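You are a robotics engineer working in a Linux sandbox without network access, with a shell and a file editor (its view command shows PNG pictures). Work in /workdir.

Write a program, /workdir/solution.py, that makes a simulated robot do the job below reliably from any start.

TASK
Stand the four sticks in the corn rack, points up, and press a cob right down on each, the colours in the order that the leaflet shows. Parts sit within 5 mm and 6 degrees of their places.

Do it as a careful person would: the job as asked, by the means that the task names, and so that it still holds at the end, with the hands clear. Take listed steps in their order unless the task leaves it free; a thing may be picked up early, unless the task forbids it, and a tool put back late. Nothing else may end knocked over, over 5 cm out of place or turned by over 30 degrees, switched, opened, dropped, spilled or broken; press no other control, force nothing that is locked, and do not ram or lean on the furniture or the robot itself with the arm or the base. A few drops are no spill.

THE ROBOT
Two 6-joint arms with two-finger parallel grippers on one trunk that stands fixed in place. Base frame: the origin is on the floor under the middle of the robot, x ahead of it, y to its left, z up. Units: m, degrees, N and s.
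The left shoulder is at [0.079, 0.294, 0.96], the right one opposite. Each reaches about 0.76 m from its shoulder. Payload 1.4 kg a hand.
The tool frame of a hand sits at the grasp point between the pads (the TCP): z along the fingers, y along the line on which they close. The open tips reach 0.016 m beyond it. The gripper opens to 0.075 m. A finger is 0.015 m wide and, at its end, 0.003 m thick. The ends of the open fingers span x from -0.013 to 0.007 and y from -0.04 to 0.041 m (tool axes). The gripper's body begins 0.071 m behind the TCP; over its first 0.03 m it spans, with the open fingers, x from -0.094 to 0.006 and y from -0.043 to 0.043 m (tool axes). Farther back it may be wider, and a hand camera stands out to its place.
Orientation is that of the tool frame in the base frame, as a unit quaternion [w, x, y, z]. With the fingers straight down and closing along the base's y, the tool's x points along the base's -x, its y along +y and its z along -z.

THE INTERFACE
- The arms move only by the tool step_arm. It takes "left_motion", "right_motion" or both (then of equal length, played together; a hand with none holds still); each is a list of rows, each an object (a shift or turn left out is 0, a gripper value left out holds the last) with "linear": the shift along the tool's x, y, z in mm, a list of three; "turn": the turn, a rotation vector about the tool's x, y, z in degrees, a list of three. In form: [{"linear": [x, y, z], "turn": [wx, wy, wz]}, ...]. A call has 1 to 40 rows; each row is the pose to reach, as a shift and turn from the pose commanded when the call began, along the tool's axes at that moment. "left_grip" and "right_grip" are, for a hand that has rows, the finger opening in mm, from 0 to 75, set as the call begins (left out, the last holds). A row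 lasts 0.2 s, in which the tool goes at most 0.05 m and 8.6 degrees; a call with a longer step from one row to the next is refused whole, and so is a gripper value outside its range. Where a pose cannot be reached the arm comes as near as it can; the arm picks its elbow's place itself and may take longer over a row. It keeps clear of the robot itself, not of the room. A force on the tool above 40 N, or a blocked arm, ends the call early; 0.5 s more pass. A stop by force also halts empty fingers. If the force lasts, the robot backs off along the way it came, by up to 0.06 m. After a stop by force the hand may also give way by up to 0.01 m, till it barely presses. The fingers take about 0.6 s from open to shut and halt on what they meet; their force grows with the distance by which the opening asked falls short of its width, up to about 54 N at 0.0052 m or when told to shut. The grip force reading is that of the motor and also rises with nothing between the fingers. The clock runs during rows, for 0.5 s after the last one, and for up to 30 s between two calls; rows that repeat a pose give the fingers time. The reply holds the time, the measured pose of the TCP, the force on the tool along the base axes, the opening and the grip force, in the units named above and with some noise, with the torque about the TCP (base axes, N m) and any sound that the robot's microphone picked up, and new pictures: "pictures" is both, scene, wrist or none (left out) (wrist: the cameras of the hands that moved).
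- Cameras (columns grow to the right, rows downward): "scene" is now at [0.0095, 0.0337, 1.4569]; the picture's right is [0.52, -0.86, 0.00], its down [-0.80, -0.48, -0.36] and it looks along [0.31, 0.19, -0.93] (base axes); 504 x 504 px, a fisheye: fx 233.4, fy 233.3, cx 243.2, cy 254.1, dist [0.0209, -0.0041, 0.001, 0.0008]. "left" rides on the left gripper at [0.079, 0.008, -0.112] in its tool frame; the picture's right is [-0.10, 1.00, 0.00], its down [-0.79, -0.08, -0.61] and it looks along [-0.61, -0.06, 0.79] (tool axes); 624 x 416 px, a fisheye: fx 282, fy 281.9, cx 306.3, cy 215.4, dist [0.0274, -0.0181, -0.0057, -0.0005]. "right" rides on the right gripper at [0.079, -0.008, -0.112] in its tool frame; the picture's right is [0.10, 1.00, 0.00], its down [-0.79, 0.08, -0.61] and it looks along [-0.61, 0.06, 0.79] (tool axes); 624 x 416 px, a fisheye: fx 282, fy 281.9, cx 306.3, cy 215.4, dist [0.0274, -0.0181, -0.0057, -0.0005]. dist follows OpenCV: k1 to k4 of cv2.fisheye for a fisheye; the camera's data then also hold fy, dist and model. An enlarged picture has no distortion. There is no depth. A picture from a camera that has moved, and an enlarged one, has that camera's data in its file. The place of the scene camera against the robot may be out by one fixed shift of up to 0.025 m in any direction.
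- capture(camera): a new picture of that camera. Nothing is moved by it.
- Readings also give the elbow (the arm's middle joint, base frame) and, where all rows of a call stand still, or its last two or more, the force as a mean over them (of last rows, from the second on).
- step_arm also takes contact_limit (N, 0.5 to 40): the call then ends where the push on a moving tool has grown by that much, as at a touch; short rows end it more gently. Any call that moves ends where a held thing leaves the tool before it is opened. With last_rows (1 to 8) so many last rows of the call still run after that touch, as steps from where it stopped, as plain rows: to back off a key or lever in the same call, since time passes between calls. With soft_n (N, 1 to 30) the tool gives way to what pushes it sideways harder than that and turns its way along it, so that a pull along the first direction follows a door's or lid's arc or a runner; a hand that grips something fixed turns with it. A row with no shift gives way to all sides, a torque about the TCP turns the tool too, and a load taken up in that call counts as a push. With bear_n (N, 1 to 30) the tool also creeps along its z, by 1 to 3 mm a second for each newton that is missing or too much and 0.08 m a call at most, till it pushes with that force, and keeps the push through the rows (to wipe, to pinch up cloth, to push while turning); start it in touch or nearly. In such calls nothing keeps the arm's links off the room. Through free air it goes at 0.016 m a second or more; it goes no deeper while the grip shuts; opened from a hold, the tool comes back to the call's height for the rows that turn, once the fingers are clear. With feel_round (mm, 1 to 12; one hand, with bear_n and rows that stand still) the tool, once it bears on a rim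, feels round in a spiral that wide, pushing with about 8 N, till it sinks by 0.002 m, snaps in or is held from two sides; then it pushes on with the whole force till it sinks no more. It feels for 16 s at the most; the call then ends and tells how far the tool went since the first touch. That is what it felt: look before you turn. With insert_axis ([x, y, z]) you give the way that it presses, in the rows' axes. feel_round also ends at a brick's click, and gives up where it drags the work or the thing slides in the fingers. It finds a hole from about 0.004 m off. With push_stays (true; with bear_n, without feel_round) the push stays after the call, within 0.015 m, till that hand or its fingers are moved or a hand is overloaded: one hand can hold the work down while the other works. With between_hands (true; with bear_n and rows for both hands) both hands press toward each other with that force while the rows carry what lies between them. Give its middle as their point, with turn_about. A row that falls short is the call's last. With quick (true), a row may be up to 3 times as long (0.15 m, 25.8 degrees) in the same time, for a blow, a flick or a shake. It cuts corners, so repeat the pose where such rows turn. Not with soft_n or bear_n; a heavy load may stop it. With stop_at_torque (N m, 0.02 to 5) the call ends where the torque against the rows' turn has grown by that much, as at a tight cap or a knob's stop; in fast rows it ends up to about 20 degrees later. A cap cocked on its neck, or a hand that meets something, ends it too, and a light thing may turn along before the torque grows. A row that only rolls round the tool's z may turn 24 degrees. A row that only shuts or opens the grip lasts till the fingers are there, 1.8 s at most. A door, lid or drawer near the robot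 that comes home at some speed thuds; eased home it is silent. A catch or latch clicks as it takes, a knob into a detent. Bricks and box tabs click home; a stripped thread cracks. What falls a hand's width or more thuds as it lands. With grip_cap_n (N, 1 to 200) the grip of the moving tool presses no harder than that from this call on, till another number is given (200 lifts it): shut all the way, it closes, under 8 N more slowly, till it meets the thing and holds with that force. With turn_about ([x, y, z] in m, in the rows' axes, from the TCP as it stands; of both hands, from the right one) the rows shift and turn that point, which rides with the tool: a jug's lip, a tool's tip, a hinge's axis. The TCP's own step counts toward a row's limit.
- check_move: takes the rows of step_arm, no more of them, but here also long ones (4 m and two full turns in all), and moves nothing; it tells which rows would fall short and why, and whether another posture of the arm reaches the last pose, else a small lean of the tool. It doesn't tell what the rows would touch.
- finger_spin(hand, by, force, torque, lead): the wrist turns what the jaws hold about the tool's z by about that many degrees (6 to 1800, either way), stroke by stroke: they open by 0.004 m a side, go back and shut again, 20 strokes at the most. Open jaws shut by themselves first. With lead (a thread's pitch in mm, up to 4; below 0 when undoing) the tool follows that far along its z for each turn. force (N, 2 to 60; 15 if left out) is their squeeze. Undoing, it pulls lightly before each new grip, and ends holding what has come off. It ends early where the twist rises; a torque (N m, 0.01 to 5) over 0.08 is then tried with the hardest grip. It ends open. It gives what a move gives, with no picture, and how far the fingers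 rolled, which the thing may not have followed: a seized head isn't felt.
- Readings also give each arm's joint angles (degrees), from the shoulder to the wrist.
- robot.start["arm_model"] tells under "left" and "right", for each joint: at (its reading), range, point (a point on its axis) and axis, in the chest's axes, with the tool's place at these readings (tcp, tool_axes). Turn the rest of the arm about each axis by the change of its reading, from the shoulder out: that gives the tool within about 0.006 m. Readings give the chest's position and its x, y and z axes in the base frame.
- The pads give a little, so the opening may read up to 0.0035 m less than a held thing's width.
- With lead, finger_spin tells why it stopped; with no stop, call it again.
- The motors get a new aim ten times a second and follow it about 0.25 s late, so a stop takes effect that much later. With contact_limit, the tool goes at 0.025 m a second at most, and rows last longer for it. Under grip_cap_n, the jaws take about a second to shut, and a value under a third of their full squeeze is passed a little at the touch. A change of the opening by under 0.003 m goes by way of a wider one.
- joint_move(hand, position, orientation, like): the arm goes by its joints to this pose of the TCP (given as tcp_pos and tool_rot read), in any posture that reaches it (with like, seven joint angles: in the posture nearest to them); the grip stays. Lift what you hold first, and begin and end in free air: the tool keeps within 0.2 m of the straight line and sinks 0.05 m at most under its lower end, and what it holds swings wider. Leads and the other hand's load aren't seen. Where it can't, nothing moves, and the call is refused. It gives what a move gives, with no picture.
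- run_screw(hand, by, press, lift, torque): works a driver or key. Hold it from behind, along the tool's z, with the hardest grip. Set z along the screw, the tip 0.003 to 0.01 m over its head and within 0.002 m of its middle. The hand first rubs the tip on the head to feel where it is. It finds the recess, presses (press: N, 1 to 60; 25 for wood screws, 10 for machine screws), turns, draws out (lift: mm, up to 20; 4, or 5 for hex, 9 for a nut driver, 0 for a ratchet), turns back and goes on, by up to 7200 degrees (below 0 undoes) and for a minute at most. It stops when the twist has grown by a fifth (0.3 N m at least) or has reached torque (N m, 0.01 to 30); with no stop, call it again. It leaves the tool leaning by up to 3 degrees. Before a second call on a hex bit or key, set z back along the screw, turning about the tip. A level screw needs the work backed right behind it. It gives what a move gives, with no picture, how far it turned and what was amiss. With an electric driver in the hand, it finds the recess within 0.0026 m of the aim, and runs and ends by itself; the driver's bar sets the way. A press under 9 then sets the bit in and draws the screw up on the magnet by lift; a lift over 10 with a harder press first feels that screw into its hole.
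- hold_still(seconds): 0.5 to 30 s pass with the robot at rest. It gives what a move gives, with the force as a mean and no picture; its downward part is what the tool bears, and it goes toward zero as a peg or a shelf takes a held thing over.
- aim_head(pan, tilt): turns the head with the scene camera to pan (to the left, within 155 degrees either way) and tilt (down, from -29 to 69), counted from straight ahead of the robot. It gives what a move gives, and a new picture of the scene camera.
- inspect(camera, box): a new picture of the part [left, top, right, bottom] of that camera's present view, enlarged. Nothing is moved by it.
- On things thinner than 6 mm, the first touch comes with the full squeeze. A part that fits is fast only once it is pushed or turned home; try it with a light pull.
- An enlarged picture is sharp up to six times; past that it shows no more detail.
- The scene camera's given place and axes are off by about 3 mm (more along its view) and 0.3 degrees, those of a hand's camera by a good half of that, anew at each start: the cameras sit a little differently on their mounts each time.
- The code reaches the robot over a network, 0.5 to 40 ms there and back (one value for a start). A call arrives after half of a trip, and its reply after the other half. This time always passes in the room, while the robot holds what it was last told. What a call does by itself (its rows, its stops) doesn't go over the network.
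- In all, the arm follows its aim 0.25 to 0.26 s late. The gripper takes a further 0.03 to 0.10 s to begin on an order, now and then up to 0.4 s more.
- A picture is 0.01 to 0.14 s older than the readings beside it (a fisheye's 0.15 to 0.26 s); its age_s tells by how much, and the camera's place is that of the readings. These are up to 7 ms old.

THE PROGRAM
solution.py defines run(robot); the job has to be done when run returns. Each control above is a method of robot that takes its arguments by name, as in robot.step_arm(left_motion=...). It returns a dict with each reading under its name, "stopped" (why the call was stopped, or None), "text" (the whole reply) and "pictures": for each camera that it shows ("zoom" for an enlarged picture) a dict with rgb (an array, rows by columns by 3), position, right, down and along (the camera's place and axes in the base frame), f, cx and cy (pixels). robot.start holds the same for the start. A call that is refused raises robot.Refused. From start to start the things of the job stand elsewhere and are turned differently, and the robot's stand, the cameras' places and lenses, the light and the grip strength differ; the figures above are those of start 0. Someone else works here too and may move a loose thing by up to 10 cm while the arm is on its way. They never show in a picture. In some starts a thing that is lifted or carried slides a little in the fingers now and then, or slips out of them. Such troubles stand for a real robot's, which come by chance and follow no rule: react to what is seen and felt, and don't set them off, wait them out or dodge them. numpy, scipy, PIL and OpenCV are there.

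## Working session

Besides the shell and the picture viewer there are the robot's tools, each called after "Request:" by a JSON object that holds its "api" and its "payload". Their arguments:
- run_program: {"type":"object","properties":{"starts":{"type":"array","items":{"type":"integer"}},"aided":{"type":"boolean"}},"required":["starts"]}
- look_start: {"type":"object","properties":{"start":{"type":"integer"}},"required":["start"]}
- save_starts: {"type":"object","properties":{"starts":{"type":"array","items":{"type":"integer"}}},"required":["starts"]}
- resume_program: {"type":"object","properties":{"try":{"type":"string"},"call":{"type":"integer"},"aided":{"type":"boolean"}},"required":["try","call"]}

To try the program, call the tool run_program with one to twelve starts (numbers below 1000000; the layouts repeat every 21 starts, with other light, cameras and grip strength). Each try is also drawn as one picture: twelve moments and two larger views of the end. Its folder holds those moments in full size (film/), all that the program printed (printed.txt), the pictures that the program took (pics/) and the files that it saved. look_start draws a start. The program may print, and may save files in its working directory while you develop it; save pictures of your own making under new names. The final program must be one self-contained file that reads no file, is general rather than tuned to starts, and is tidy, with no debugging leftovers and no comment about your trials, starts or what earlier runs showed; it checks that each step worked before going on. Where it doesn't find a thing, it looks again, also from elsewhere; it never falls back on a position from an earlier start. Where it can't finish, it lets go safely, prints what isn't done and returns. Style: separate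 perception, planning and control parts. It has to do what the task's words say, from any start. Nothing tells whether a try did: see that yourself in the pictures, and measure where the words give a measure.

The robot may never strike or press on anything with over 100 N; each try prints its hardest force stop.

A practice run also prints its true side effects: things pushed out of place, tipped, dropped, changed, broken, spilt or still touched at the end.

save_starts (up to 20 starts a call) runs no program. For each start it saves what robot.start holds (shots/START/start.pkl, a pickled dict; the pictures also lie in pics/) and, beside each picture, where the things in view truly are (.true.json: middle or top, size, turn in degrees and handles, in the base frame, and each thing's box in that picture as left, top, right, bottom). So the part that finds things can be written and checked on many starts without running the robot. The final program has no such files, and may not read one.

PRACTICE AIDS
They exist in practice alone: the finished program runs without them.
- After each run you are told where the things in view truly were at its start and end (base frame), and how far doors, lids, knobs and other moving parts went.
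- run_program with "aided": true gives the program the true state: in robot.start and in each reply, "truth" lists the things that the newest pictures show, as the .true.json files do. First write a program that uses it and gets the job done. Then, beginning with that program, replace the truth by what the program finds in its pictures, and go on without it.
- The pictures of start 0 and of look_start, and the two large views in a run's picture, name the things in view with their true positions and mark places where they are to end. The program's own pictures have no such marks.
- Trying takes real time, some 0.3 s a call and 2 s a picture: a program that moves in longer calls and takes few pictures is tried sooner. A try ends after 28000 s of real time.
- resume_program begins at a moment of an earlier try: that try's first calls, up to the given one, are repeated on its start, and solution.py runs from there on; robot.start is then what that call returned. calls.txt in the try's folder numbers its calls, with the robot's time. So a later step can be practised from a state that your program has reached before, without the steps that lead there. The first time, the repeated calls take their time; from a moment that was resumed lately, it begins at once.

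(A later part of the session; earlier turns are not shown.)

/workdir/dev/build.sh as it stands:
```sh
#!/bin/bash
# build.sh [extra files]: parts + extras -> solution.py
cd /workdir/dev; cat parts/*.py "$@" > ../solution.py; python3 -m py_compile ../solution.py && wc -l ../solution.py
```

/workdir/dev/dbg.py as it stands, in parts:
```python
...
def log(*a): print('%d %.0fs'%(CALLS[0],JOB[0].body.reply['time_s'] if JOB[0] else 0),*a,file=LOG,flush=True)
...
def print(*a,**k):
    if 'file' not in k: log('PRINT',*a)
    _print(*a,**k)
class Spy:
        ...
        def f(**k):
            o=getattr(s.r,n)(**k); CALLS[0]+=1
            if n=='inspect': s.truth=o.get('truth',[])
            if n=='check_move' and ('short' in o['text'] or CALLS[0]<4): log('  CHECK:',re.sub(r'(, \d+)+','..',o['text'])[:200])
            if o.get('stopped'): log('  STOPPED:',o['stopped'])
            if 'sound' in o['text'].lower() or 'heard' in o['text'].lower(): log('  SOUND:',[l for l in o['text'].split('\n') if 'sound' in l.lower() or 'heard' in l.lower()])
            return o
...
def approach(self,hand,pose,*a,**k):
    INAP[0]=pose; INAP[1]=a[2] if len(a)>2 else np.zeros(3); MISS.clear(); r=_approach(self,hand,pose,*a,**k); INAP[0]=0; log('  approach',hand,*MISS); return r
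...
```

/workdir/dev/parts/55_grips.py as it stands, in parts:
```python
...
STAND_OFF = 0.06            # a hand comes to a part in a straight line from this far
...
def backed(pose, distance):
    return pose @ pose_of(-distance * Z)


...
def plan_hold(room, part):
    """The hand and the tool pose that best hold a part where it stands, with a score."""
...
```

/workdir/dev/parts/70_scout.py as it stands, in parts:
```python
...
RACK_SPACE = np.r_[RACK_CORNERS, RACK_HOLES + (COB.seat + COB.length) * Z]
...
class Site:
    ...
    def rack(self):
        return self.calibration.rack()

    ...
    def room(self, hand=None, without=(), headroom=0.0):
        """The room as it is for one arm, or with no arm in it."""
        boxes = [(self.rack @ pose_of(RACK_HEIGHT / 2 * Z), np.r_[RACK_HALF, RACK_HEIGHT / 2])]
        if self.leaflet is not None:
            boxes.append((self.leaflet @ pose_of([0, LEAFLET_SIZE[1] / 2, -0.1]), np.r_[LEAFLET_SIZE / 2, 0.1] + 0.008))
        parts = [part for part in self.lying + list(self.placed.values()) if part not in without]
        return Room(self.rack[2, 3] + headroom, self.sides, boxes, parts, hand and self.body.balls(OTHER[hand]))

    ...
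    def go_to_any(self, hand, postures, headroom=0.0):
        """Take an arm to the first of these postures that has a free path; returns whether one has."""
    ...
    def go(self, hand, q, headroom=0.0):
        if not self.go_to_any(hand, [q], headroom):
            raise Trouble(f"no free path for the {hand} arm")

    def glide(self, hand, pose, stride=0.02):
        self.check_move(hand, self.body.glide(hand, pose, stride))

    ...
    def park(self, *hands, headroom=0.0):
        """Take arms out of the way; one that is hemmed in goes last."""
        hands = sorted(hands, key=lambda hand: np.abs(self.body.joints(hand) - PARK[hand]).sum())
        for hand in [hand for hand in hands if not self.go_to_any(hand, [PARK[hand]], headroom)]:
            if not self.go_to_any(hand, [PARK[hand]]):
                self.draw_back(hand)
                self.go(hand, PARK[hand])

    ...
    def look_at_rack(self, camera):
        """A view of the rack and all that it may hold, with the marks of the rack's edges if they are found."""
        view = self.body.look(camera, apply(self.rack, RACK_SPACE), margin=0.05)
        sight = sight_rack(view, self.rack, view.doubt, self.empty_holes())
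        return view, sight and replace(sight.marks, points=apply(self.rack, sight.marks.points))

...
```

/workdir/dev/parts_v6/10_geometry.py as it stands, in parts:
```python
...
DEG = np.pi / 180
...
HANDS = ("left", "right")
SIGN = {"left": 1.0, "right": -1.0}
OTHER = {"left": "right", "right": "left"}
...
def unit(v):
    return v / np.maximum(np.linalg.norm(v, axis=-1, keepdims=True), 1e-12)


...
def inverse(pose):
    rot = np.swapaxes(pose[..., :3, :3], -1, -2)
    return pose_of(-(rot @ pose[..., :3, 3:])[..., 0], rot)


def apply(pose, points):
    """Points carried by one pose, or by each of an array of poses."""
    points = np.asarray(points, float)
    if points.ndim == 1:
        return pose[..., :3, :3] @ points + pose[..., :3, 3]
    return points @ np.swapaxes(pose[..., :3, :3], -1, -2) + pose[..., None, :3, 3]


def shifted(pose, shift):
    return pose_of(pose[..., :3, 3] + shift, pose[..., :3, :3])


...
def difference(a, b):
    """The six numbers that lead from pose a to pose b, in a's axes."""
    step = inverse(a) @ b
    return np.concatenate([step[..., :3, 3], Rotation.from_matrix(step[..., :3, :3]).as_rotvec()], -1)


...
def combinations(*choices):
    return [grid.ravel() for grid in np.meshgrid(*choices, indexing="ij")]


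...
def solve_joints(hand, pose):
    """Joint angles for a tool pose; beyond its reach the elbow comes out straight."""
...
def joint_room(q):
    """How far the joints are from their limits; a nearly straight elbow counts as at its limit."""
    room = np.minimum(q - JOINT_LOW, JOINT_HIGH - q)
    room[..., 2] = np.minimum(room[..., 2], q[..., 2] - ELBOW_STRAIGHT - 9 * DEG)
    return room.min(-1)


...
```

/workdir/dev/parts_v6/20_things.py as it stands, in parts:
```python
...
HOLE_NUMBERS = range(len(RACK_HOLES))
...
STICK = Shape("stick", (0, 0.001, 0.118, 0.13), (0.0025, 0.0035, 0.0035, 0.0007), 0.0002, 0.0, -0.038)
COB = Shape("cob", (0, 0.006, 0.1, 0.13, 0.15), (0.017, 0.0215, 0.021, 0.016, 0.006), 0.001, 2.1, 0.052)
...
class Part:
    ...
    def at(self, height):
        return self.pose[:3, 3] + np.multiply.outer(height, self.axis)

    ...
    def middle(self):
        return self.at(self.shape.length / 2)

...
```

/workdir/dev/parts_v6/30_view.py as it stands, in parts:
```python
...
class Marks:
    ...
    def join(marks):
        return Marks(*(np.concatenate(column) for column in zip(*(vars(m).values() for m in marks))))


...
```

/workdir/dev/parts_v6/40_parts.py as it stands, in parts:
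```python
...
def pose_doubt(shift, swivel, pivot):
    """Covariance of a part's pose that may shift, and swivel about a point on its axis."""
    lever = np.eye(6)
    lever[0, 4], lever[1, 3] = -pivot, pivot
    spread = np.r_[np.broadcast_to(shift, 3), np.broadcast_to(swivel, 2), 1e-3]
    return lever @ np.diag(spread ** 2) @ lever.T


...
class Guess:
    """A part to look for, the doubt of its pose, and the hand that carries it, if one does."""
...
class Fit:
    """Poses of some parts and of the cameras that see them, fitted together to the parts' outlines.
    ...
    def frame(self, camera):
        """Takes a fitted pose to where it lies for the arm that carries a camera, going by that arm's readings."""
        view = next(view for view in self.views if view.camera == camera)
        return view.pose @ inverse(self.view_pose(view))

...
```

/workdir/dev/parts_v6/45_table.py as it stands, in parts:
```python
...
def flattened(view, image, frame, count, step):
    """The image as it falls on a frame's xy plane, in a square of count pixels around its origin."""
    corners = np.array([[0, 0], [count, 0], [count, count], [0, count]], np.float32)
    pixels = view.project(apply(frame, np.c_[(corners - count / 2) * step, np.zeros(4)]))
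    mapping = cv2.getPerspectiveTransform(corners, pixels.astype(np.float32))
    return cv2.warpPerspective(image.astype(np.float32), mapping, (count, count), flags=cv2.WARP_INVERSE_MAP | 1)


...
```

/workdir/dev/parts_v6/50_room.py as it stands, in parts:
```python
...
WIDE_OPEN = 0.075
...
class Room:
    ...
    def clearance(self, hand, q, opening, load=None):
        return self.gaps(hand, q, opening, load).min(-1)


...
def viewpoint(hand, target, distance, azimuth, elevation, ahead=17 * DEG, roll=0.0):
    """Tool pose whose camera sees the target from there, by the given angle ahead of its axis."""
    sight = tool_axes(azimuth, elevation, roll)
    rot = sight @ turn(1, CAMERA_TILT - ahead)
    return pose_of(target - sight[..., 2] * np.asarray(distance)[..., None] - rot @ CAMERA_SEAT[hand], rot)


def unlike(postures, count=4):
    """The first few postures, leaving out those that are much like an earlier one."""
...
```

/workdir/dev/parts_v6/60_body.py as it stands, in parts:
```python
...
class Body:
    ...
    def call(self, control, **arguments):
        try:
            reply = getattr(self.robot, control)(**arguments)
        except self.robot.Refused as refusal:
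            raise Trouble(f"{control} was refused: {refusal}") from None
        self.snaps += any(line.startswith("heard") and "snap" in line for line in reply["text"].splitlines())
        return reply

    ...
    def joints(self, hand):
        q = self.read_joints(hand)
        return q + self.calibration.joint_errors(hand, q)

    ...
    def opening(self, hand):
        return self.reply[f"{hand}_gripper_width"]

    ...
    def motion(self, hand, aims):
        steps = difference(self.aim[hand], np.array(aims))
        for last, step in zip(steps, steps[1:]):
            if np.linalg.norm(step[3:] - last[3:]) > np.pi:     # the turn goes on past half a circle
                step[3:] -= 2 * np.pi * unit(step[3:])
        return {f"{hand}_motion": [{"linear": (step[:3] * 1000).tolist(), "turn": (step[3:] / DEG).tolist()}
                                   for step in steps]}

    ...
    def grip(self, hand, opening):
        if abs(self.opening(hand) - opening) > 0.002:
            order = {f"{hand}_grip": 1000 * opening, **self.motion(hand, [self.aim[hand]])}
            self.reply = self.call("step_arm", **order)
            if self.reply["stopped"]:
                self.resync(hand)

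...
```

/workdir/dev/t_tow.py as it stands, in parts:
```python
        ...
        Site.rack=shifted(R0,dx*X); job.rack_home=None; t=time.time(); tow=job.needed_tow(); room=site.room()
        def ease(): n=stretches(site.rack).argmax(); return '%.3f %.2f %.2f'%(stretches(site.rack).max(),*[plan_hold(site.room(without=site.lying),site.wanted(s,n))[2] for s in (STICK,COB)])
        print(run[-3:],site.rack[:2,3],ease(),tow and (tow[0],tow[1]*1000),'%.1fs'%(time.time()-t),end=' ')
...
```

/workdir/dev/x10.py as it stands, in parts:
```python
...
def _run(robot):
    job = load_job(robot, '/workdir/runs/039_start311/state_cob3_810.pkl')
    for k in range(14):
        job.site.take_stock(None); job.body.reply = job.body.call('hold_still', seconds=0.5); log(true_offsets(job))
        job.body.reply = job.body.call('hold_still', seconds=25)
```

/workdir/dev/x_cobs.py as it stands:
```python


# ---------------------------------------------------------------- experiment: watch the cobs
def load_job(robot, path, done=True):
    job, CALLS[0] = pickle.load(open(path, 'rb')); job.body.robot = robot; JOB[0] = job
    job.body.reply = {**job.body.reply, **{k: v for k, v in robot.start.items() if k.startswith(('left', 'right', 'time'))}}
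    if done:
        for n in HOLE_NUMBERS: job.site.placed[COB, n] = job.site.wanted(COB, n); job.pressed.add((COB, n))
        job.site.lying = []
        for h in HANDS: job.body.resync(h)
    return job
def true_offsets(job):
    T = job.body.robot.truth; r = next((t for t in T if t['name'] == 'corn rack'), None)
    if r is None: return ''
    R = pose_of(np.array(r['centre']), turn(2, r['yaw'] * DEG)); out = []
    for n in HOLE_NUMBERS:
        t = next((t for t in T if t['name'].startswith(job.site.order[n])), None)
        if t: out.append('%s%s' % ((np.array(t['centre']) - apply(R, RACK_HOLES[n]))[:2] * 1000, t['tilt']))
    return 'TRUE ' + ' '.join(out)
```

View /workdir/pics/m1.png

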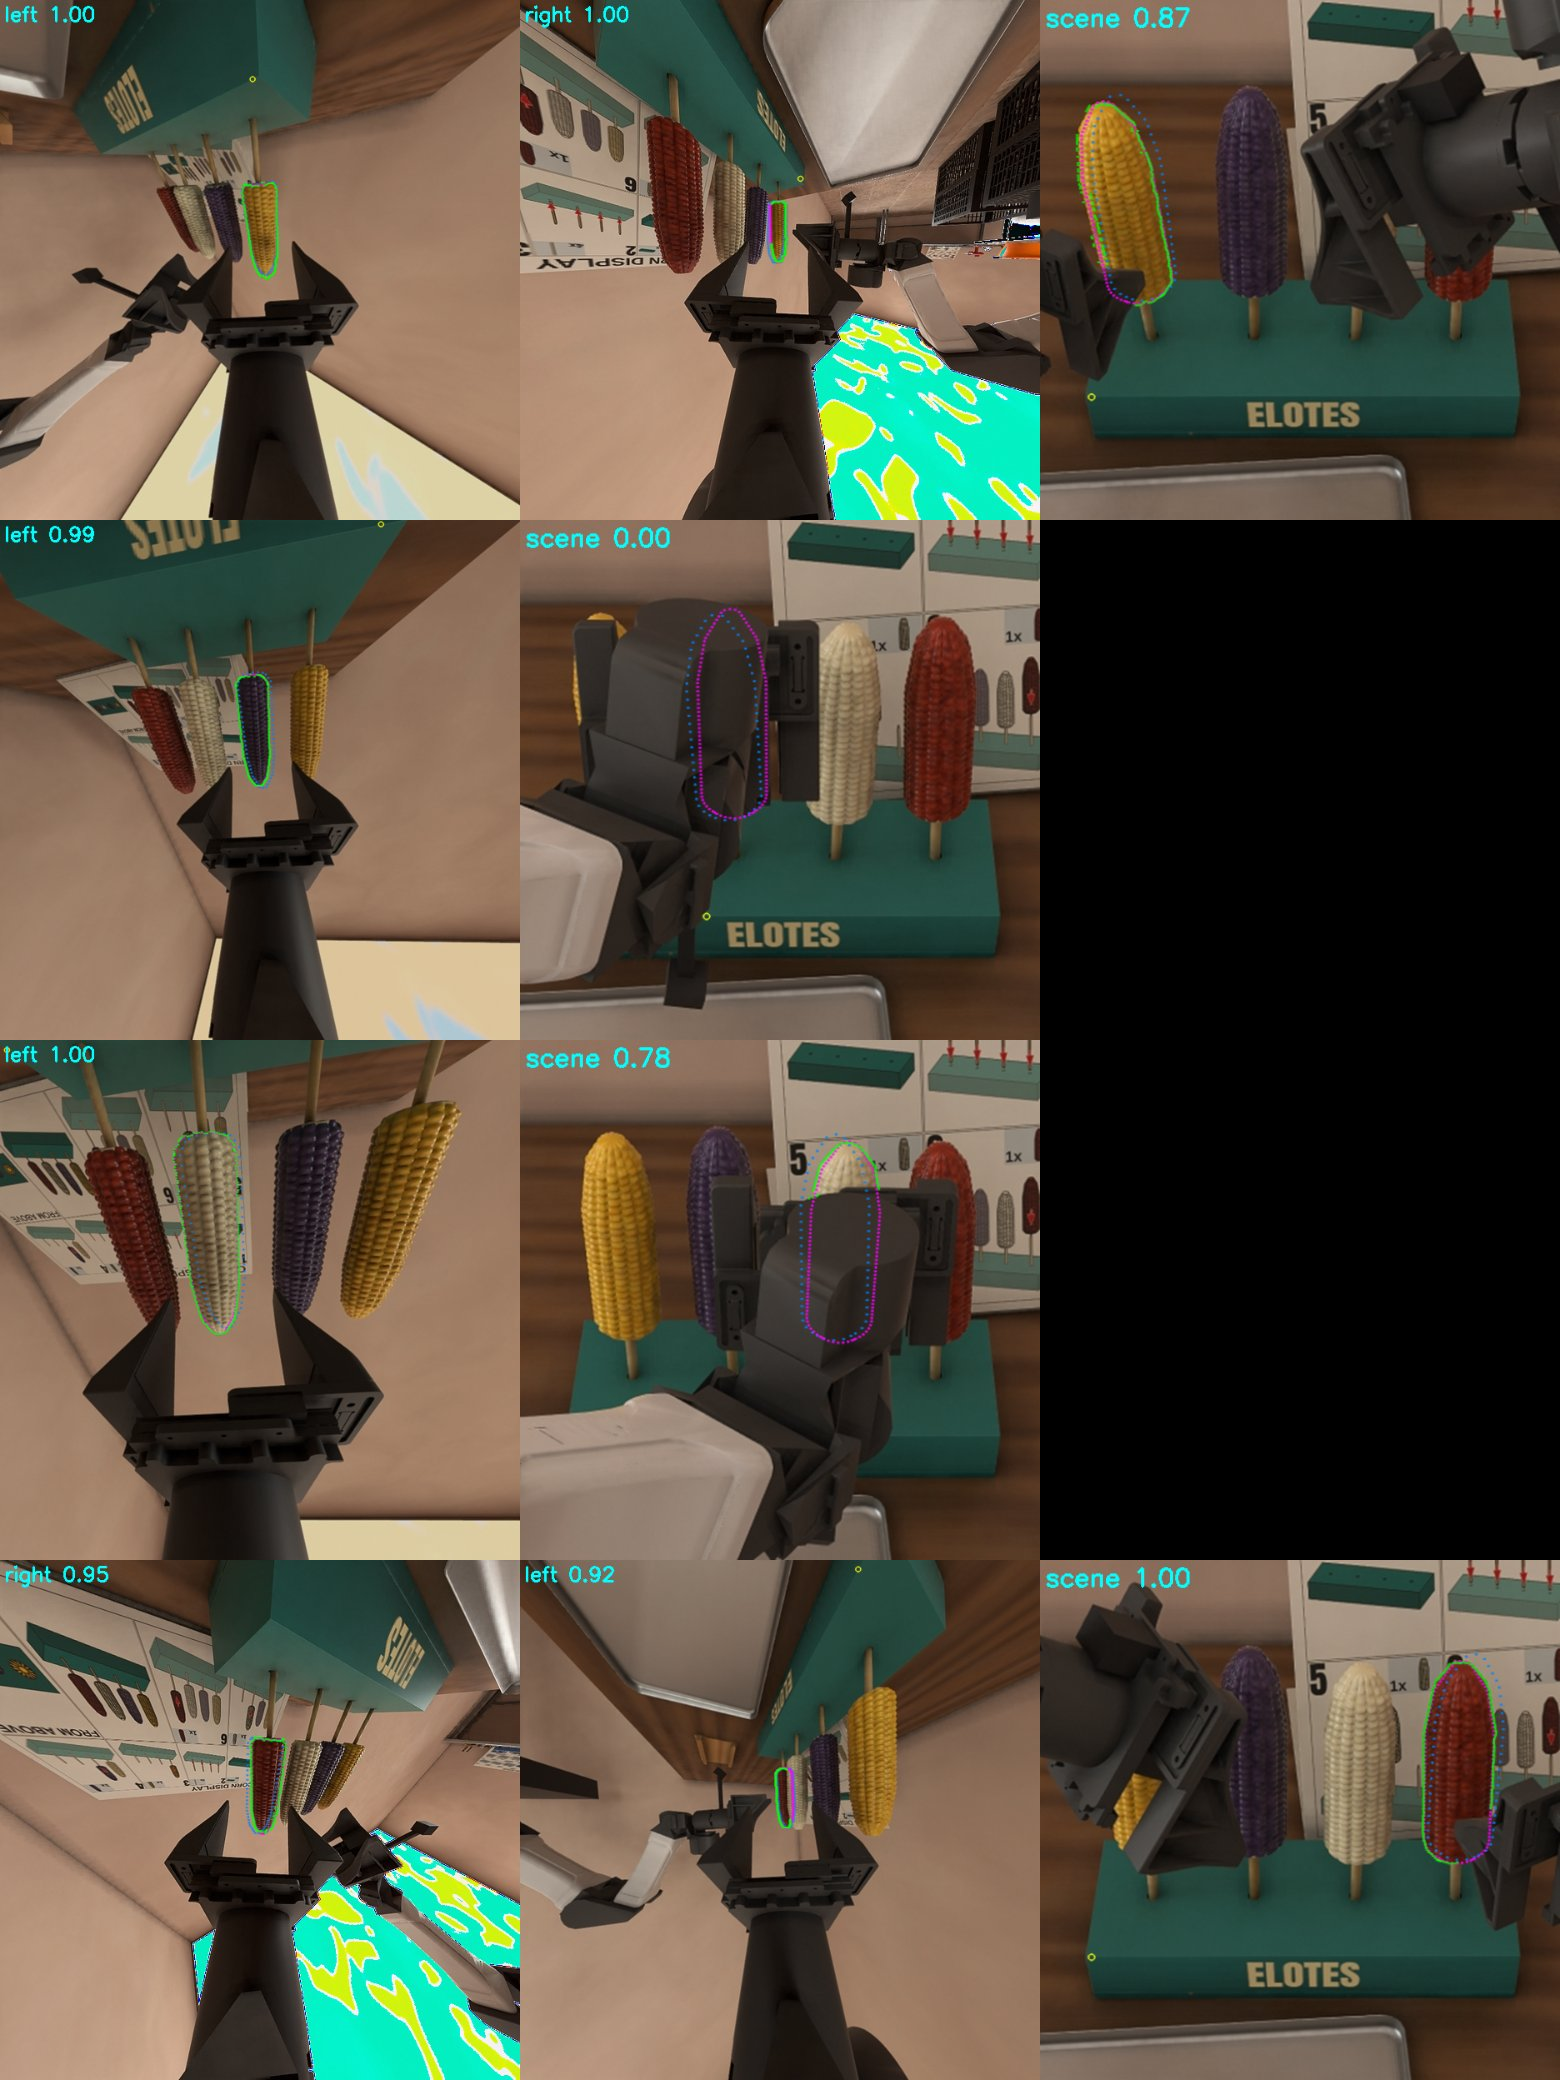

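```bash
cat > /tmp/sim.py <<'EOF'
import numpy as np
r=np.random.default_rng(0); c=.69
def grow(m,g): 
    u=(np.abs(m)-c)/.77; return np.sign(m)*np.minimum(c+.77*u*g,5.4)
def trial(sig,g,over,thr,cap=40):
    m=5.4*r.choice([-1,1],(4,2))
    for n in range(cap):
        d=np.linalg.norm(m+r.normal(0,.3,(4,2)),axis=1)
        if d.max()<thr: return n,np.linalg.norm(m,axis=1).max()
        k=d.argmax(); old=m[k].copy(); m=grow(m,g)
        s=np.sign(old); u=(np.abs(old)-c)/.77; f=(3-u)/4.34*s   # foot
        x=-s*over+r.normal(0,sig,2)
        for a in range(2):
            if (x[a]-f[a])*s[a]>0:  # falls back
                m[k,a]=s[a]*max(abs(old[a]),abs(x[a]))
            else:
                m[k,a]=-s[a]*min(max(abs(x[a]) if x[a]*s[a]<0 else 0,3+3.34*f[a]*s[a],c),5.4)
    return cap,np.linalg.norm(m,axis=1).max()
for sig in (.5,.8,1.2):
  for g in (1.12,1.23,1.45):
    out=[]
    for over in (1.3,1.7,2.1):
        R=np.array([trial(sig,g,over,4.4) for _ in range(400)]); out.append('%.1f: med %2d p90 %2d ok %.2f'%(over,np.median(R[:,0]),np.percentile(R[:,0],90),(R[:,1]<5).mean()))
    print(sig,g,' | '.join(out))
EOF
python3 /tmp/sim.py
```

```text
0.5 1.12 1.3: med  6 p90 40 ok 0.86 | 1.7: med  4 p90  6 ok 0.98 | 2.1: med  4 p90 16 ok 0.98
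0.5 1.23 1.3: med  6 p90 40 ok 0.73 | 1.7: med  4 p90 40 ok 0.87 | 2.1: med 20 p90 40 ok 0.67
0.5 1.45 1.3: med 40 p90 40 ok 0.49 | 1.7: med 40 p90 40 ok 0.47 | 2.1: med 40 p90 40 ok 0.09
0.8 1.12 1.3: med 11 p90 40 ok 0.82 | 1.7: med  6 p90 40 ok 0.89 | 2.1: med  6 p90 40 ok 0.89
0.8 1.23 1.3: med 40 p90 40 ok 0.53 | 1.7: med 29 p90 40 ok 0.57 | 2.1: med 40 p90 40 ok 0.49
0.8 1.45 1.3: med 40 p90 40 ok 0.22 | 1.7: med 40 p90 40 ok 0.20 | 2.1: med 40 p90 40 ok 0.07
1.2 1.12 1.3: med 20 p90 40 ok 0.80 | 1.7: med 20 p90 40 ok 0.77 | 2.1: med 27 p90 40 ok 0.69
1.2 1.23 1.3: med 40 p90 40 ok 0.29 | 1.7: med 40 p90 40 ok 0.31 | 2.1: med 40 p90 40 ok 0.25
1.2 1.45 1.3: med 40 p90 40 ok 0.07 | 1.7: med 40 p90 40 ok 0.06 | 2.1: med 40 p90 40 ok 0.04
```

```bash
cat > /tmp/sim.py <<'EOF'
import numpy as np
r=np.random.default_rng(0); c=.69
def grow(m,g): 
    u=(np.abs(m)-c)/.77; return np.sign(m)*np.minimum(c+1e-3+.77*u*g,5.4)
def place(old,x):
    s=np.sign(old); f=(3-abs(old))/3.34*s
    side=np.sign(x-f); rest=3-3.34*f*side
    return side*min(max(rest,x*side,c+.05),5.4)
def trial(sig,g,over,thr,policy,cap=20):
    m=5.4*r.choice([-1,1],(4,2)); n=0
    while n<cap:
        seen=m+r.normal(0,.3,(4,2)); d=np.linalg.norm(seen,axis=1)
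        if d.max()<thr: break
        k=d.argmax(); old=m[k].copy(); s=np.sign(seen[k]); a=np.abs(seen[k]); G=g
        flip=a>(2.9 if policy==0 else 2.3)
        if policy==1 and (flip&(a<4.3)).any(): old=np.where(flip,5.4*s,old); G=g*g; n+=1
        if policy==2: flip[:]=True; old=5.4*s; G=g**1.4
        m=grow(m,G); n+=1
        x=np.where(flip,-s,s)*over+r.normal(0,sig,2)
        m[k]=[place(o,v) for o,v in zip(old,x)]
    return n,np.linalg.norm(m,axis=1).max()
for sig in (.5,.8):
  for g in (1.12,1.23):
   for pol in (0,1,2):
    out=[]
    for over in (1.3,1.6,1.9):
        R=np.array([trial(sig,g,over,4.4,pol) for _ in range(300)]); out.append('%.1f: med %2d p90 %2d ok %.2f'%(over,np.median(R[:,0]),np.percentile(R[:,0],90),(R[:,1]<5).mean()))
    print(sig,g,pol,' | '.join(out))
EOF
python3 /tmp/sim.py
```

```text
0.5 1.12 0 1.3: med  5 p90  7 ok 1.00 | 1.6: med  4 p90  5 ok 1.00 | 1.9: med  4 p90  5 ok 1.00
0.5 1.12 1 1.3: med  5 p90  7 ok 1.00 | 1.6: med  4 p90  6 ok 1.00 | 1.9: med  4 p90  6 ok 1.00
0.5 1.12 2 1.3: med  5 p90  7 ok 1.00 | 1.6: med  4 p90  6 ok 1.00 | 1.9: med  4 p90  6 ok 1.00
0.5 1.23 0 1.3: med  5 p90  7 ok 1.00 | 1.6: med  4 p90  6 ok 0.98 | 1.9: med  5 p90 20 ok 0.88
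0.5 1.23 1 1.3: med  5 p90 12 ok 0.98 | 1.6: med  4 p90 13 ok 0.95 | 1.9: med  8 p90 21 ok 0.69
0.5 1.23 2 1.3: med  5 p90 12 ok 0.99 | 1.6: med  5 p90  9 ok 1.00 | 1.9: med  9 p90 20 ok 0.92
0.8 1.12 0 1.3: med  7 p90 10 ok 0.99 | 1.6: med  5 p90  8 ok 1.00 | 1.9: med  5 p90 10 ok 0.97
0.8 1.12 1 1.3: med  8 p90 17 ok 0.95 | 1.6: med  6 p90 15 ok 0.97 | 1.9: med  6 p90 19 ok 0.94
0.8 1.12 2 1.3: med  7 p90 15 ok 0.98 | 1.6: med  6 p90 11 ok 1.00 | 1.9: med  6 p90 11 ok 0.99
0.8 1.23 0 1.3: med  8 p90 20 ok 0.87 | 1.6: med  7 p90 20 ok 0.83 | 1.9: med  8 p90 20 ok 0.75
0.8 1.23 1 1.3: med 14 p90 21 ok 0.67 | 1.6: med 11 p90 21 ok 0.72 | 1.9: med 20 p90 21 ok 0.48
0.8 1.23 2 1.3: med 15 p90 20 ok 0.68 | 1.6: med 12 p90 20 ok 0.83 | 1.9: med 16 p90 20 ok 0.64
```

```bash
cd /workdir/dev; cat > x12.py <<'EOF'
def peek(job, what):
    job.body.look('scene', apply(job.site.rack, RACK_SPACE), margin=0.05); log('   ', what, true_offsets(job))
def lean_doubt():
    return pose_doubt([0.0003, 0.0003, 0.0003], 2 * DEG, STICK.seat / 2 - COB.seat)
def side_postures(room, hand, rack):
    azimuth, elevation, distance, ahead = combinations(np.arange(10, 61, 5) * DEG, np.arange(15, 46, 6) * DEG, (0.36, 0.42, 0.48), np.array([13, 18]) * DEG)
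    target, normal = apply(rack, 0.12 * Z), np.arctan2(rack[1, 1], rack[0, 1])
    q = solve_joints(hand, viewpoint(hand, target, distance, normal - SIGN[hand] * azimuth, elevation, ahead))
    order = np.argsort(np.abs(azimuth - 45 * DEG) + 0.3 * elevation + np.abs(distance - 0.42) - 0.1 * ahead)
    q = q[order]; good = (joint_room(q) > 5 * DEG) & (room.clearance(hand, q, WIDE_OPEN) > 0.04)
    if good.any(): k = order[good][0]; log('  side', hand, azimuth[k] / DEG, elevation[k] / DEG, distance[k])
    return unlike(q[good])
NV = [0]
def leans(job):
    site = job.site
    cameras = [hand for hand in HANDS if site.go_to_any(hand, side_postures(site.room(hand), hand, site.rack))] + ['scene']
    looks = [site.look_at_rack(c) for c in cameras]; out = []
    NV[0] += 1; pickle.dump((looks, site.placed, job.body.robot.truth, site.rack, site.room(), {h: (job.body.joints(h), job.body.opening(h)) for h in HANDS}), open('views%03d.pkl' % NV[0], 'wb'))
    for number in HOLE_NUMBERS:
        part = site.placed[COB, number]
        fit = Fit([v for v, _ in looks], [Guess(part, lean_doubt())], site.hidden, {v: m for v, m in looks if m})
        out.append(replace(part, pose=fit.pose()))
    log('  leans', NV[0], *[(p.middle - site.placed[COB, n].middle)[:2] * 1000 for n, p in enumerate(out)], true_offsets(job))
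    return out
CAP = 8
def shove(job, number, leaning):
    body, site = job.body, job.site
    part, stick = site.placed[COB, number], site.placed[STICK, number]
    hand, tool, score = plan_hold(site.room(without=[part, stick]), part)
    lean = (leaning.middle - part.middle) * [1, 1, 0]; local = lean @ site.rack[:3, :3]
    goal = site.rack[:3, :3] @ (0.0016 * np.sign(local) * np.where(np.abs(local) > 0.0029, -1, 1))
    log('straighten', number, hand, 'grip', (inverse(part.pose) @ tool)[:3, 3] * 1000, 'dir', tool[:3, 2] * 100, 'goal', goal[:2] * 1000)
    k = (tool[2, 3] - stick.at(0)[2]) / (part.middle[2] - stick.at(0)[2])
    along = unit(tool[:3, 2] * [1, 1, 0]); travel = k * along * ((goal - lean) @ along)
    start = shifted(tool, k * goal - travel)
    site.park(OTHER[hand]); body.grip(hand, 0.064)
    site.go(hand, solve_joints(hand, backed(start, STAND_OFF)))
    for look in range(3):
        view = body.look(hand, leaning.ends, margin=0.15)
        fit = Fit([view], [Guess(leaning, pose_doubt(0.0002, 0.1 * DEG, 0.0))], site.hidden)
        pose = fit.frame(hand) @ start; miss = difference(body.pose(hand), pose)[:3]
        log('    seen miss', miss * 1000, 'frame', (pose[:3, 3] - start[:3, 3]) @ tool[:3, :3] * 1000)
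        if look and abs(miss[1]) < 0.0005: break
        if not look: site.glide(hand, backed(pose, 0.03)); site.glide(hand, pose)
        body.approach(hand, pose, unit(travel), 0.0005, rounds=4)
    p0 = body.pose(hand)[:3, 3]; a = body.aim[hand]; aims = [a, shifted(a, travel / 2), shifted(a, travel)]
    body.reply = body.call('step_arm', **{f'{hand}_grip': 0.0, 'grip_cap_n': CAP, **body.motion(hand, aims)}); body.aim[hand] = aims[-1]
    w, F, t0, moved = body.opening(hand), body.reply[hand + '_grasp_force'], body.reply['time_s'], body.pose(hand)[:3, 3] - p0
    body.reply = body.call('step_arm', **{f'{hand}_grip': 64, 'grip_cap_n': 200, **body.motion(hand, aims[-1:])})
    log('    travel', travel * 1000, 'moved', moved * 1000, 'w %.1f F %.1f t %.2f' % (w * 1000, F, body.reply['time_s'] - t0))
    site.glide(hand, backed(body.pose(hand), STAND_OFF))
def _run(robot):
    job = load_job(robot, '/workdir/runs/039_start311/state_cob3_810.pkl'); site = job.site
    for k in range(10):
        cobs = leans(job); d = [np.linalg.norm((p.middle - site.placed[COB, n].middle)[:2]) for n, p in enumerate(cobs)]
        if max(d) < 0.0043: break
        shove(job, int(np.argmax(d)), cobs[np.argmax(d)])
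    site.park(*HANDS); peek(job, 'end')
EOF
./build.sh dbg.py x_cobs.py x12.py
```

```text
2951 ../solution.py
```

Request:
{"api": "resume_program", "payload": {"try": "039_start311", "call": 892, "aided": true}}

```text
start 311: the program ran to its end; ended at 1595 s after 399 calls; force stops 0; side effects: none; picture: runs/042_start311/film.png
truly, at the start (base frame, m): corn rack middle [0.7, 0.03, 0.762], turned -90.0 degrees; corn stick middle [0.548, -0.166, 0.759], turned -91.0 degrees; corn stick middle [0.547, -0.199, 0.759], turned -91.0 degrees; corn stick middle [0.546, -0.233, 0.759], turned -91.0 degrees; corn stick middle [0.546, -0.267, 0.759], turned -91.0 degrees; yellow corn cob middle [0.518, 0.083, 0.765], turned -86.0 degrees; purple corn cob middle [0.508, 0.236, 0.765], turned -86.0 degrees; white corn cob middle [0.523, 0.006, 0.765], turned -86.0 degrees; red corn cob middle [0.513, 0.159, 0.765], turned -86.0 degrees; cob tray middle [0.515, 0.121, 0.747], turned -86.0 degrees; stick rest middle [0.544, -0.216, 0.748], turned -91.0 degrees
truly, at the end (base frame, m): corn rack middle [0.7, 0.03, 0.762], turned -90.0 degrees; corn stick middle [0.699, 0.133, 0.812], turned -70.0 degrees; corn stick middle [0.699, 0.065, 0.812], turned -18.0 degrees; corn stick middle [0.702, -0.007, 0.812], turned -18.0 degrees; corn stick middle [0.698, -0.073, 0.812], turned -72.0 degrees; yellow corn cob middle [0.695, 0.129, 0.912], turned -104.0 degrees; purple corn cob middle [0.698, 0.066, 0.912], turned -92.0 degrees; white corn cob middle [0.706, -0.01, 0.912], turned -78.0 degrees; red corn cob middle [0.695, -0.07, 0.912], turned -90.0 degrees; stick rest middle [0.544, -0.216, 0.748], turned -91.0 degrees
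```

```bash
grep -v " fit0" /workdir/runs/042_start311/log.txt | grep -v " side " | cut -c1-170 | head -90; grep " side " /workdir/runs/042_start311/log.txt | head -2;  grep " fit0" /workdir/runs/042_start311/log.txt | head -7 | cut -c1-200
```

```text
821 1064s   leans 1 [-4.1  5.7] [ 5.7 -4.8] [-5.2 -5. ] [-0.6  3.3] TRUE [-5.  5.]3 [ 5. -5.]3 [-5. -5.]3 [-1.  3.]1
821 1064s straighten 1 left grip [  0.   0. 102.] dir [ 96.1   0.  -27.6] goal [-1.6  1.6]
829 1088s     seen miss [-6.  -0.8 58.1] frame [-0.5 -0.6 -1.7]
837 1097s   approach left [-0.6  1.7  0.6] [0.5 0.1 0.2]
839 1098s     seen miss [-1.   0.1  0. ] frame [-1.2 -0.6 -2.2]
841 1102s     travel [-8.5 -0.   0. ] moved [-8.1 -0.4  1.7] w 43.7 F 7.1 t 0.90
854 1112s   leans 2 [-4.   5.7] [5.5 1.2] [-5.5 -5.1] [-0.9  4.3] TRUE [-5.  5.]3 [5. 1.]2 [-6. -5.]3 [-2.  4.]2
854 1112s straighten 2 left grip [  0.   0. 102.] dir [ 99.    0.  -13.9] goal [1.6 1.6]
862 1135s     seen miss [-6.3 -0.1 59.1] frame [-0.7 -0.1 -2.6]
866 1138s   approach left
868 1139s     seen miss [-0.9  3.2  1.9] frame [-0.4  3.  -0.8]
872 1146s   approach left [0.4 0.9 0. ] [-0.2  0.2 -0.2]
874 1147s     seen miss [ 0.6  0.4 -0.2] frame [-0.1  3.2 -0.8]
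876 1152s     travel [ 8.3  0.  -0. ] moved [ 8.  -0.3 -0.6] w 42.7 F 6.7 t 1.70
889 1166s   leans 3 [-4.1  5.7] [5.8 1.7] [0.9 1.3] [-1.9  5.3] TRUE [-5.  5.]3 [5. 2.]2 [1. 2.]1 [-2.  5.]2
889 1166s straighten 0 left grip [ 0.  0. 75.] dir [ 86.6 -50.    0. ] goal [ 1.6 -1.6]
897 1181s     seen miss [-10.1  -0.   60.6] frame [-0.7 -2.  -2.7]
909 1196s   approach left [ 0.7 -0.4  2.1] [ 0.5  0.9 -0.7] [-0.5  0.4  0. ] [0.3 0.1 1.4]
911 1197s     seen miss [-1.1  0.5  0.4] frame [-0.6 -1.8 -2.4]
919 1209s   approach left [-0.1  0.8 -0.8] [ 1.  -0.1 -0.8] [-0.8 -0.4  0.1] [ 0.3 -0.1  0.7]
921 1210s     seen miss [-0.5  0.2  0.4] frame [-0.5 -1.7 -2.4]
923 1215s     travel [ 7.5 -4.3  0. ] moved [ 7.4 -3.8 -1.4] w 43.9 F 9.7 t 1.30
936 1226s   leans 4 [-3.8 -0.9] [5.9 2.3] [1.2 1.8] [-2.4  5.3] TRUE [-5. -2.]2 [5. 2.]2 [1. 2.]1 [-3.  5.]3
936 1226s straighten 1 left grip [  0.   0. 102.] dir [ 96.1   0.  -27.6] goal [-1.6  1.6]
944 1244s     seen miss [-9.2 -0.8 59.5] frame [-0.5 -0.4 -1.7]
956 1258s   approach left [-1.8  0.6 -0.9] [0.5 0.3 0.8] [ 0.4  0.3 -0.8] [ 0.8  0.1 -0.1]
958 1259s     seen miss [-0.7  0.  -0. ] frame [-1.3 -0.5 -2.5]
960 1264s     travel [-8.7 -0.   0. ] moved [-7.2 -0.1  1.5] w 43.6 F 9.9 t 0.90
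973 1274s   leans 5 [-4.1 -1.1] [5.9 2.1] [1.8 2.8] [-3.1  5.2] TRUE [-5. -2.]2 [5. 2.]2 [2. 3.]1 [-4.  5.]3
973 1274s straighten 1 left grip [  0.   0. 102.] dir [ 96.1   0.  -27.6] goal [-1.6  1.6]
981 1297s     seen miss [-6.7 -0.9 57.9] frame [-0.4 -0.5 -1.8]
989 1305s   approach left [-0.8  0.5 -2.6] [-0.3 -0.2  2. ]
991 1306s     seen miss [-2.7 -0.2 -1.5] frame [-1.4 -0.7 -2.5]
993 1310s     travel [-8.8 -0.   0. ] moved [-8.1 -1.2  1.2] w 43.4 F 10.2 t 0.90
1006 1320s   leans 6 [-4.1 -1.4] [5.5 2.1] [2.2 3.7] [-3.7  5.3] TRUE [-5. -2.]2 [5. 2.]2 [2. 4.]2 [-4.  5.]3
1006 1320s straighten 3 right grip [ 0.  0. 75.] dir [86.6 50.   0. ] goal [ 1.6 -1.6]
1015 1336s     seen miss [-3.4 -0.3 58.5] frame [ 0.6  0.2 -1.1]
1027 1351s   approach right [-0.8 -0.2 -0.2] [-0.7  0.  -0.4] [-0.4  0.8 -1.2] [-0.6  0.4  0.7]
1029 1352s     seen miss [-0.5 -1.5  2.1] frame [ 0.8 -1.9  1.3]
1033 1359s   approach right [ 0.4 -0.8 -1.1] [ 0.2 -0.  -0.1]
1035 1360s     seen miss [-0.2 -1.2  2. ] frame [ 0.6 -2.8  3.2]
1039 1367s   approach right [ 0.5 -0.6  1.2] [ 0.3 -0.1 -0.5]
1041 1371s     travel [1.  0.6 0. ] moved [ 0.8  1.1 -1.3] w 43.4 F 10.4 t 1.30
1054 1382s   leans 7 [-4.1 -5. ] [5.9 4.8] [6.1 4.4] [ 5.2 -3.5] TRUE [-5. -6.]3 [6. 4.]3 [6. 4.]3 [ 5. -3.]2
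1054 1382s straighten 1 left grip [  0.   0. 102.] dir [ 96.1   0.  -27.6] goal [-1.6 -1.6]
1062 1406s     seen miss [-6.8 -0.2 59.8] frame [-0.4 -0.7 -1.9]
1074 1421s   approach left [-1.6  0.6 -1.6] [-0.9 -0.7  0.2] [-0.5 -0.3  0.8] [-0.2 -0.1 -1.7]
1076 1422s     seen miss [ 1.1 -0.7  0. ] frame [-1.  -1.4 -2.3]
1078 1425s   approach left [ 0.1 -0.2  0.4]
1080 1426s     seen miss [-0.6  0.3 -0.2] frame [-1.1 -1.  -2.4]
1082 1431s     travel [-8.8 -0.   0. ] moved [-8.7  0.3  1.4] w 43.6 F 10.4 t 1.00
1095 1441s   leans 8 [-4.  -4.9] [ 6.4 -1.8] [5.7 4.8] [ 5.4 -4.8] TRUE [-5. -6.]3 [ 5. -2.]2 [6. 4.]3 [ 5. -5.]2
1095 1441s straighten 2 left grip [  0.   0. 102.] dir [ 99.    0.  -13.9] goal [-1.6 -1.6]
1103 1463s     seen miss [-5.6 -1.1 58.8] frame [-0.4 -0.6 -2.5]
1111 1472s   approach left [-1.2 -0.2 -0.2] [0.4 0.1 0.8]
1113 1473s     seen miss [-1.7 -0.4  0.6] frame [-1.4 -1.2 -2.3]
1115 1477s     travel [-8.4 -0.   0. ] moved [-8.  -0.   1.1] w 42.8 F 7.0 t 0.90
1128 1491s   leans 9 [-3.9 -4.9] [ 6.9 -2.3] [ 6.2 -1.4] [ 5.4 -6.3] TRUE [-5. -6.]3 [ 6. -2.]2 [ 6. -1.]2 [ 5. -6.]3
1128 1491s straighten 3 right grip [ 0.  0. 75.] dir [86.6 50.   0. ] goal [-1.6  1.6]
1136 1505s     seen miss [-3.5 -0.8 59.2] frame [ 0.6  0.1 -1.8]
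1144 1513s   approach right [-1.8  0.1 -3.3] [0.3 0.3 1.4]
1146 1514s     seen miss [-1.9 -0.8 -1.3] frame [ 0.1 -0.9 -3.5]
1152 1524s   approach right [ 0.6 -0.7  1.2] [-0.2 -0.5  0.2] [ 0.1 -0.3 -0.3]
1154 1525s     seen miss [ 0.4 -0.7 -1. ] frame [ 0.2 -1.3 -4.5]
1158 1531s   approach right [-0.4 -0.5 -1.3] [-0.2  0.4 -0. ]
1160 1535s     travel [-1.8 -1.1 -0. ] moved [-1.8 -1.   0.8] w 43.4 F 6.0 t 1.00
1173 1545s   leans 10 [-3.9 -5.4] [ 6.7 -4.9] [ 6.1 -3.9] [-2.3  1.2] TRUE [-5. -6.]3 [ 6. -5.]3 [ 6. -4.]3 [-3.  2.]1
1173 1545s straighten 1 left grip [  0.   0. 102.] dir [ 96.1   0.  -27.6] goal [-1.6  1.6]
1181 1562s     seen miss [-5.3 -0.6 58.2] frame [-0.3  0.  -2.4]
1189 1571s   approach left [-1.1 -0.2 -0.5] [ 0.2 -0.2 -0.3]
1191 1572s     seen miss [-0.6 -0.7 -0.4] frame [-1.2 -0.6 -3.2]
1199 1584s   approach left [-1.2 -0.2 -1.6] [-0.1  0.8 -0.5] [ 0.9  0.2 -0.3] [0.6 0.3 1.9]
1201 1585s     seen miss [-2.   0.5  0.3] frame [-1.2 -0.4 -3. ]
1203 1590s     travel [-9.7 -0.   0. ] moved [-9.4  0.   1.8] w 43.7 F 11.2 t 0.90
1209 1595s     end TRUE [-5. -6.]3 [-2.  1.]1 [ 6. -5.]3 [-5.  5.]3
1209 1595s end, real 870s
810 1055s   side left 45.0 14.999999999999998 0.42
813 1058s   side right 45.0 14.999999999999998 0.42
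821 1064s     fit001 l*r*s* m2.72 yellow cob 0.99/183 1.00/240 1.00/240 [-2.   2.8  0.3 -2.2 -1.6] views [ 2.  -1.3 -1. ] [-0.8  0.7 -1.2] [ 3.1 -1.   1.3]
821 1064s     fit002 l*r*s* m2.28 purple cob 0.99/240 1.00/240 1.00/240 [ 2.8 -2.4  0.4  1.9  2.2] views [ 1.7 -1.2 -1.1] [-1.   0.7 -1.1] [-0.3 -0.5  1.1]
821 1064s     fit003 l*r*s* m1.74 white cob 0.97/240 0.97/240 1.00/240 [-2.5 -2.4  0.3  2.  -2. ] views [ 1.7 -1.2 -1.1] [-1.   0.7 -1.1] [ 0.4 -0.7  1.1]
821 1064s     fit004 l*r*s* m2.28 red cob 0.65/240 0.98/183 1.00/240 [-0.3  1.6  0.3 -1.3 -0.3] views [ 1.8 -1.2 -1. ] [-0.8  0.7 -1.2] [ 1.9 -0.8  1.1]
829 1088s     fit005 l m0.63 purple cob 1.00/240 [-0. -0.  0.  0. -0.] views
839 1098s     fit006 l m0.63 purple cob 0.99/240 [-0. -0.  0.  0. -0.] views
854 1112s     fit007 l*r*s* m2.71 yellow cob 0.97/201 0.99/240 0.99/240 [-2.   2.8  0.3 -2.2 -1.6] views [ 0.6 -1.8  0.2] [-0.9  0.9 -1.1] [ 3.  -1.   1.3]
```

```bash
cd /workdir/dev; sed -n '1,/^CAP = 8/p' x12.py > x_lean.py; cat > x13.py <<'EOF'
REF = {}
def track(job, number, what):
    part = job.site.placed[COB, number]
    v = job.body.look('scene', part.at(np.array([0.09, 0.15])), margin=0.3); g = v.raw.mean(-1).astype(np.float32)
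    n = g.shape[0]; t = REF.setdefault(number, g[n // 3:2 * n // 3, 2 * n // 5:3 * n // 5])
    s = cv2.matchTemplate(g, t, cv2.TM_CCOEFF_NORMED); y, x = np.unravel_index(s.argmax(), s.shape)
    sub = lambda a, b, c: 0.5 * (a - c) / (a - 2 * b + c)
    px = np.array([x + sub(*s[y, x - 1:x + 2]) - 2 * n // 5, y + sub(*s[y - 1:y + 2, x]) - n // 3])
    log('  %.2f' % job.body.reply['time_s'], what, '%.2f %.2f' % tuple(px / v.focal * np.linalg.norm(part.middle - v.eye) * 1000 * 0.76), 'w %.1f' % (job.body.opening('left') * 1000), true_offsets(job))
def _run(robot):
    job = load_job(robot, '/workdir/runs/039_start311/state_cob3_810.pkl'); site, body = job.site, job.body
    number = 0; part, stick = site.placed[COB, number], site.placed[STICK, number]
    hand, tool, score = plan_hold(site.room(without=[part, stick]), part)
    start = shifted(tool, np.array([-0.005, 0.004, 0]))
    track(job, 3, 'start')
    body.grip(hand, 0.064); site.go(hand, solve_joints(hand, backed(start, STAND_OFF))); track(job, 3, 'stand-off')
    site.glide(hand, start); body.approach(hand, start, tool[:3, 2], 0.0005); track(job, 3, 'round it')
    def still(n, what):
        for _ in range(n): body.reply = body.call('hold_still', seconds=0.5); track(job, 3, what)
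    def grip(w, cap): body.reply = body.call('step_arm', **{f'{hand}_grip': w, 'grip_cap_n': cap, **body.motion(hand, [body.aim[hand]])})
    still(1, 'idle'); grip(0, 2); track(job, 3, 'pinched'); still(4, 'held'); grip(64, 2); track(job, 3, 'opened'); still(8, 'free')
    grip(0, 2); track(job, 3, 'pinched'); grip(64, 2); track(job, 3, 'opened'); still(6, 'free')
    grip(0, 10); track(job, 3, 'pinched 10'); grip(64, 200); track(job, 3, 'opened'); still(6, 'free')
EOF
./build.sh dbg.py x_cobs.py x_lean.py x13.py
```

```text
2941 ../solution.py
```

Request:
{"api": "resume_program", "payload": {"try": "039_start311", "call": 892, "aided": true}}

```text
start 311: the program ran to its end; ended at 1104 s after 72 calls; force stops 0; side effects: none; picture: runs/043_start311/film.png
truly, at the start (base frame, m): corn rack middle [0.7, 0.03, 0.762], turned -90.0 degrees; corn stick middle [0.548, -0.166, 0.759], turned -91.0 degrees; corn stick middle [0.547, -0.199, 0.759], turned -91.0 degrees; corn stick middle [0.546, -0.233, 0.759], turned -91.0 degrees; corn stick middle [0.546, -0.267, 0.759], turned -91.0 degrees; yellow corn cob middle [0.518, 0.083, 0.765], turned -86.0 degrees; purple corn cob middle [0.508, 0.236, 0.765], turned -86.0 degrees; white corn cob middle [0.523, 0.006, 0.765], turned -86.0 degrees; red corn cob middle [0.513, 0.159, 0.765], turned -86.0 degrees; cob tray middle [0.515, 0.121, 0.747], turned -86.0 degrees; stick rest middle [0.544, -0.216, 0.748], turned -91.0 degrees
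truly, at the end (base frame, m): corn rack middle [0.7, 0.03, 0.762], turned -90.0 degrees; corn stick middle [0.698, 0.136, 0.812], turned -65.0 degrees; corn stick middle [0.702, 0.063, 0.812], turned -11.0 degrees; corn stick middle [0.698, -0.007, 0.812], turned -18.0 degrees; corn stick middle [0.699, -0.073, 0.812], turned -73.0 degrees; yellow corn cob middle [0.695, 0.14, 0.912], turned -99.0 degrees; purple corn cob middle [0.705, 0.06, 0.912], turned -86.0 degrees; white corn cob middle [0.694, -0.01, 0.912], turned -78.0 degrees; red corn cob middle [0.697, -0.07, 0.912], turned -90.0 degrees; cob tray middle [0.515, 0.121, 0.747], turned -86.0 degrees; corn leaflet middle [0.905, -0.168, 0.873], turned -84.0 degrees; stick rest middle [0.544, -0.216, 0.748], turned -91.0 degrees
```

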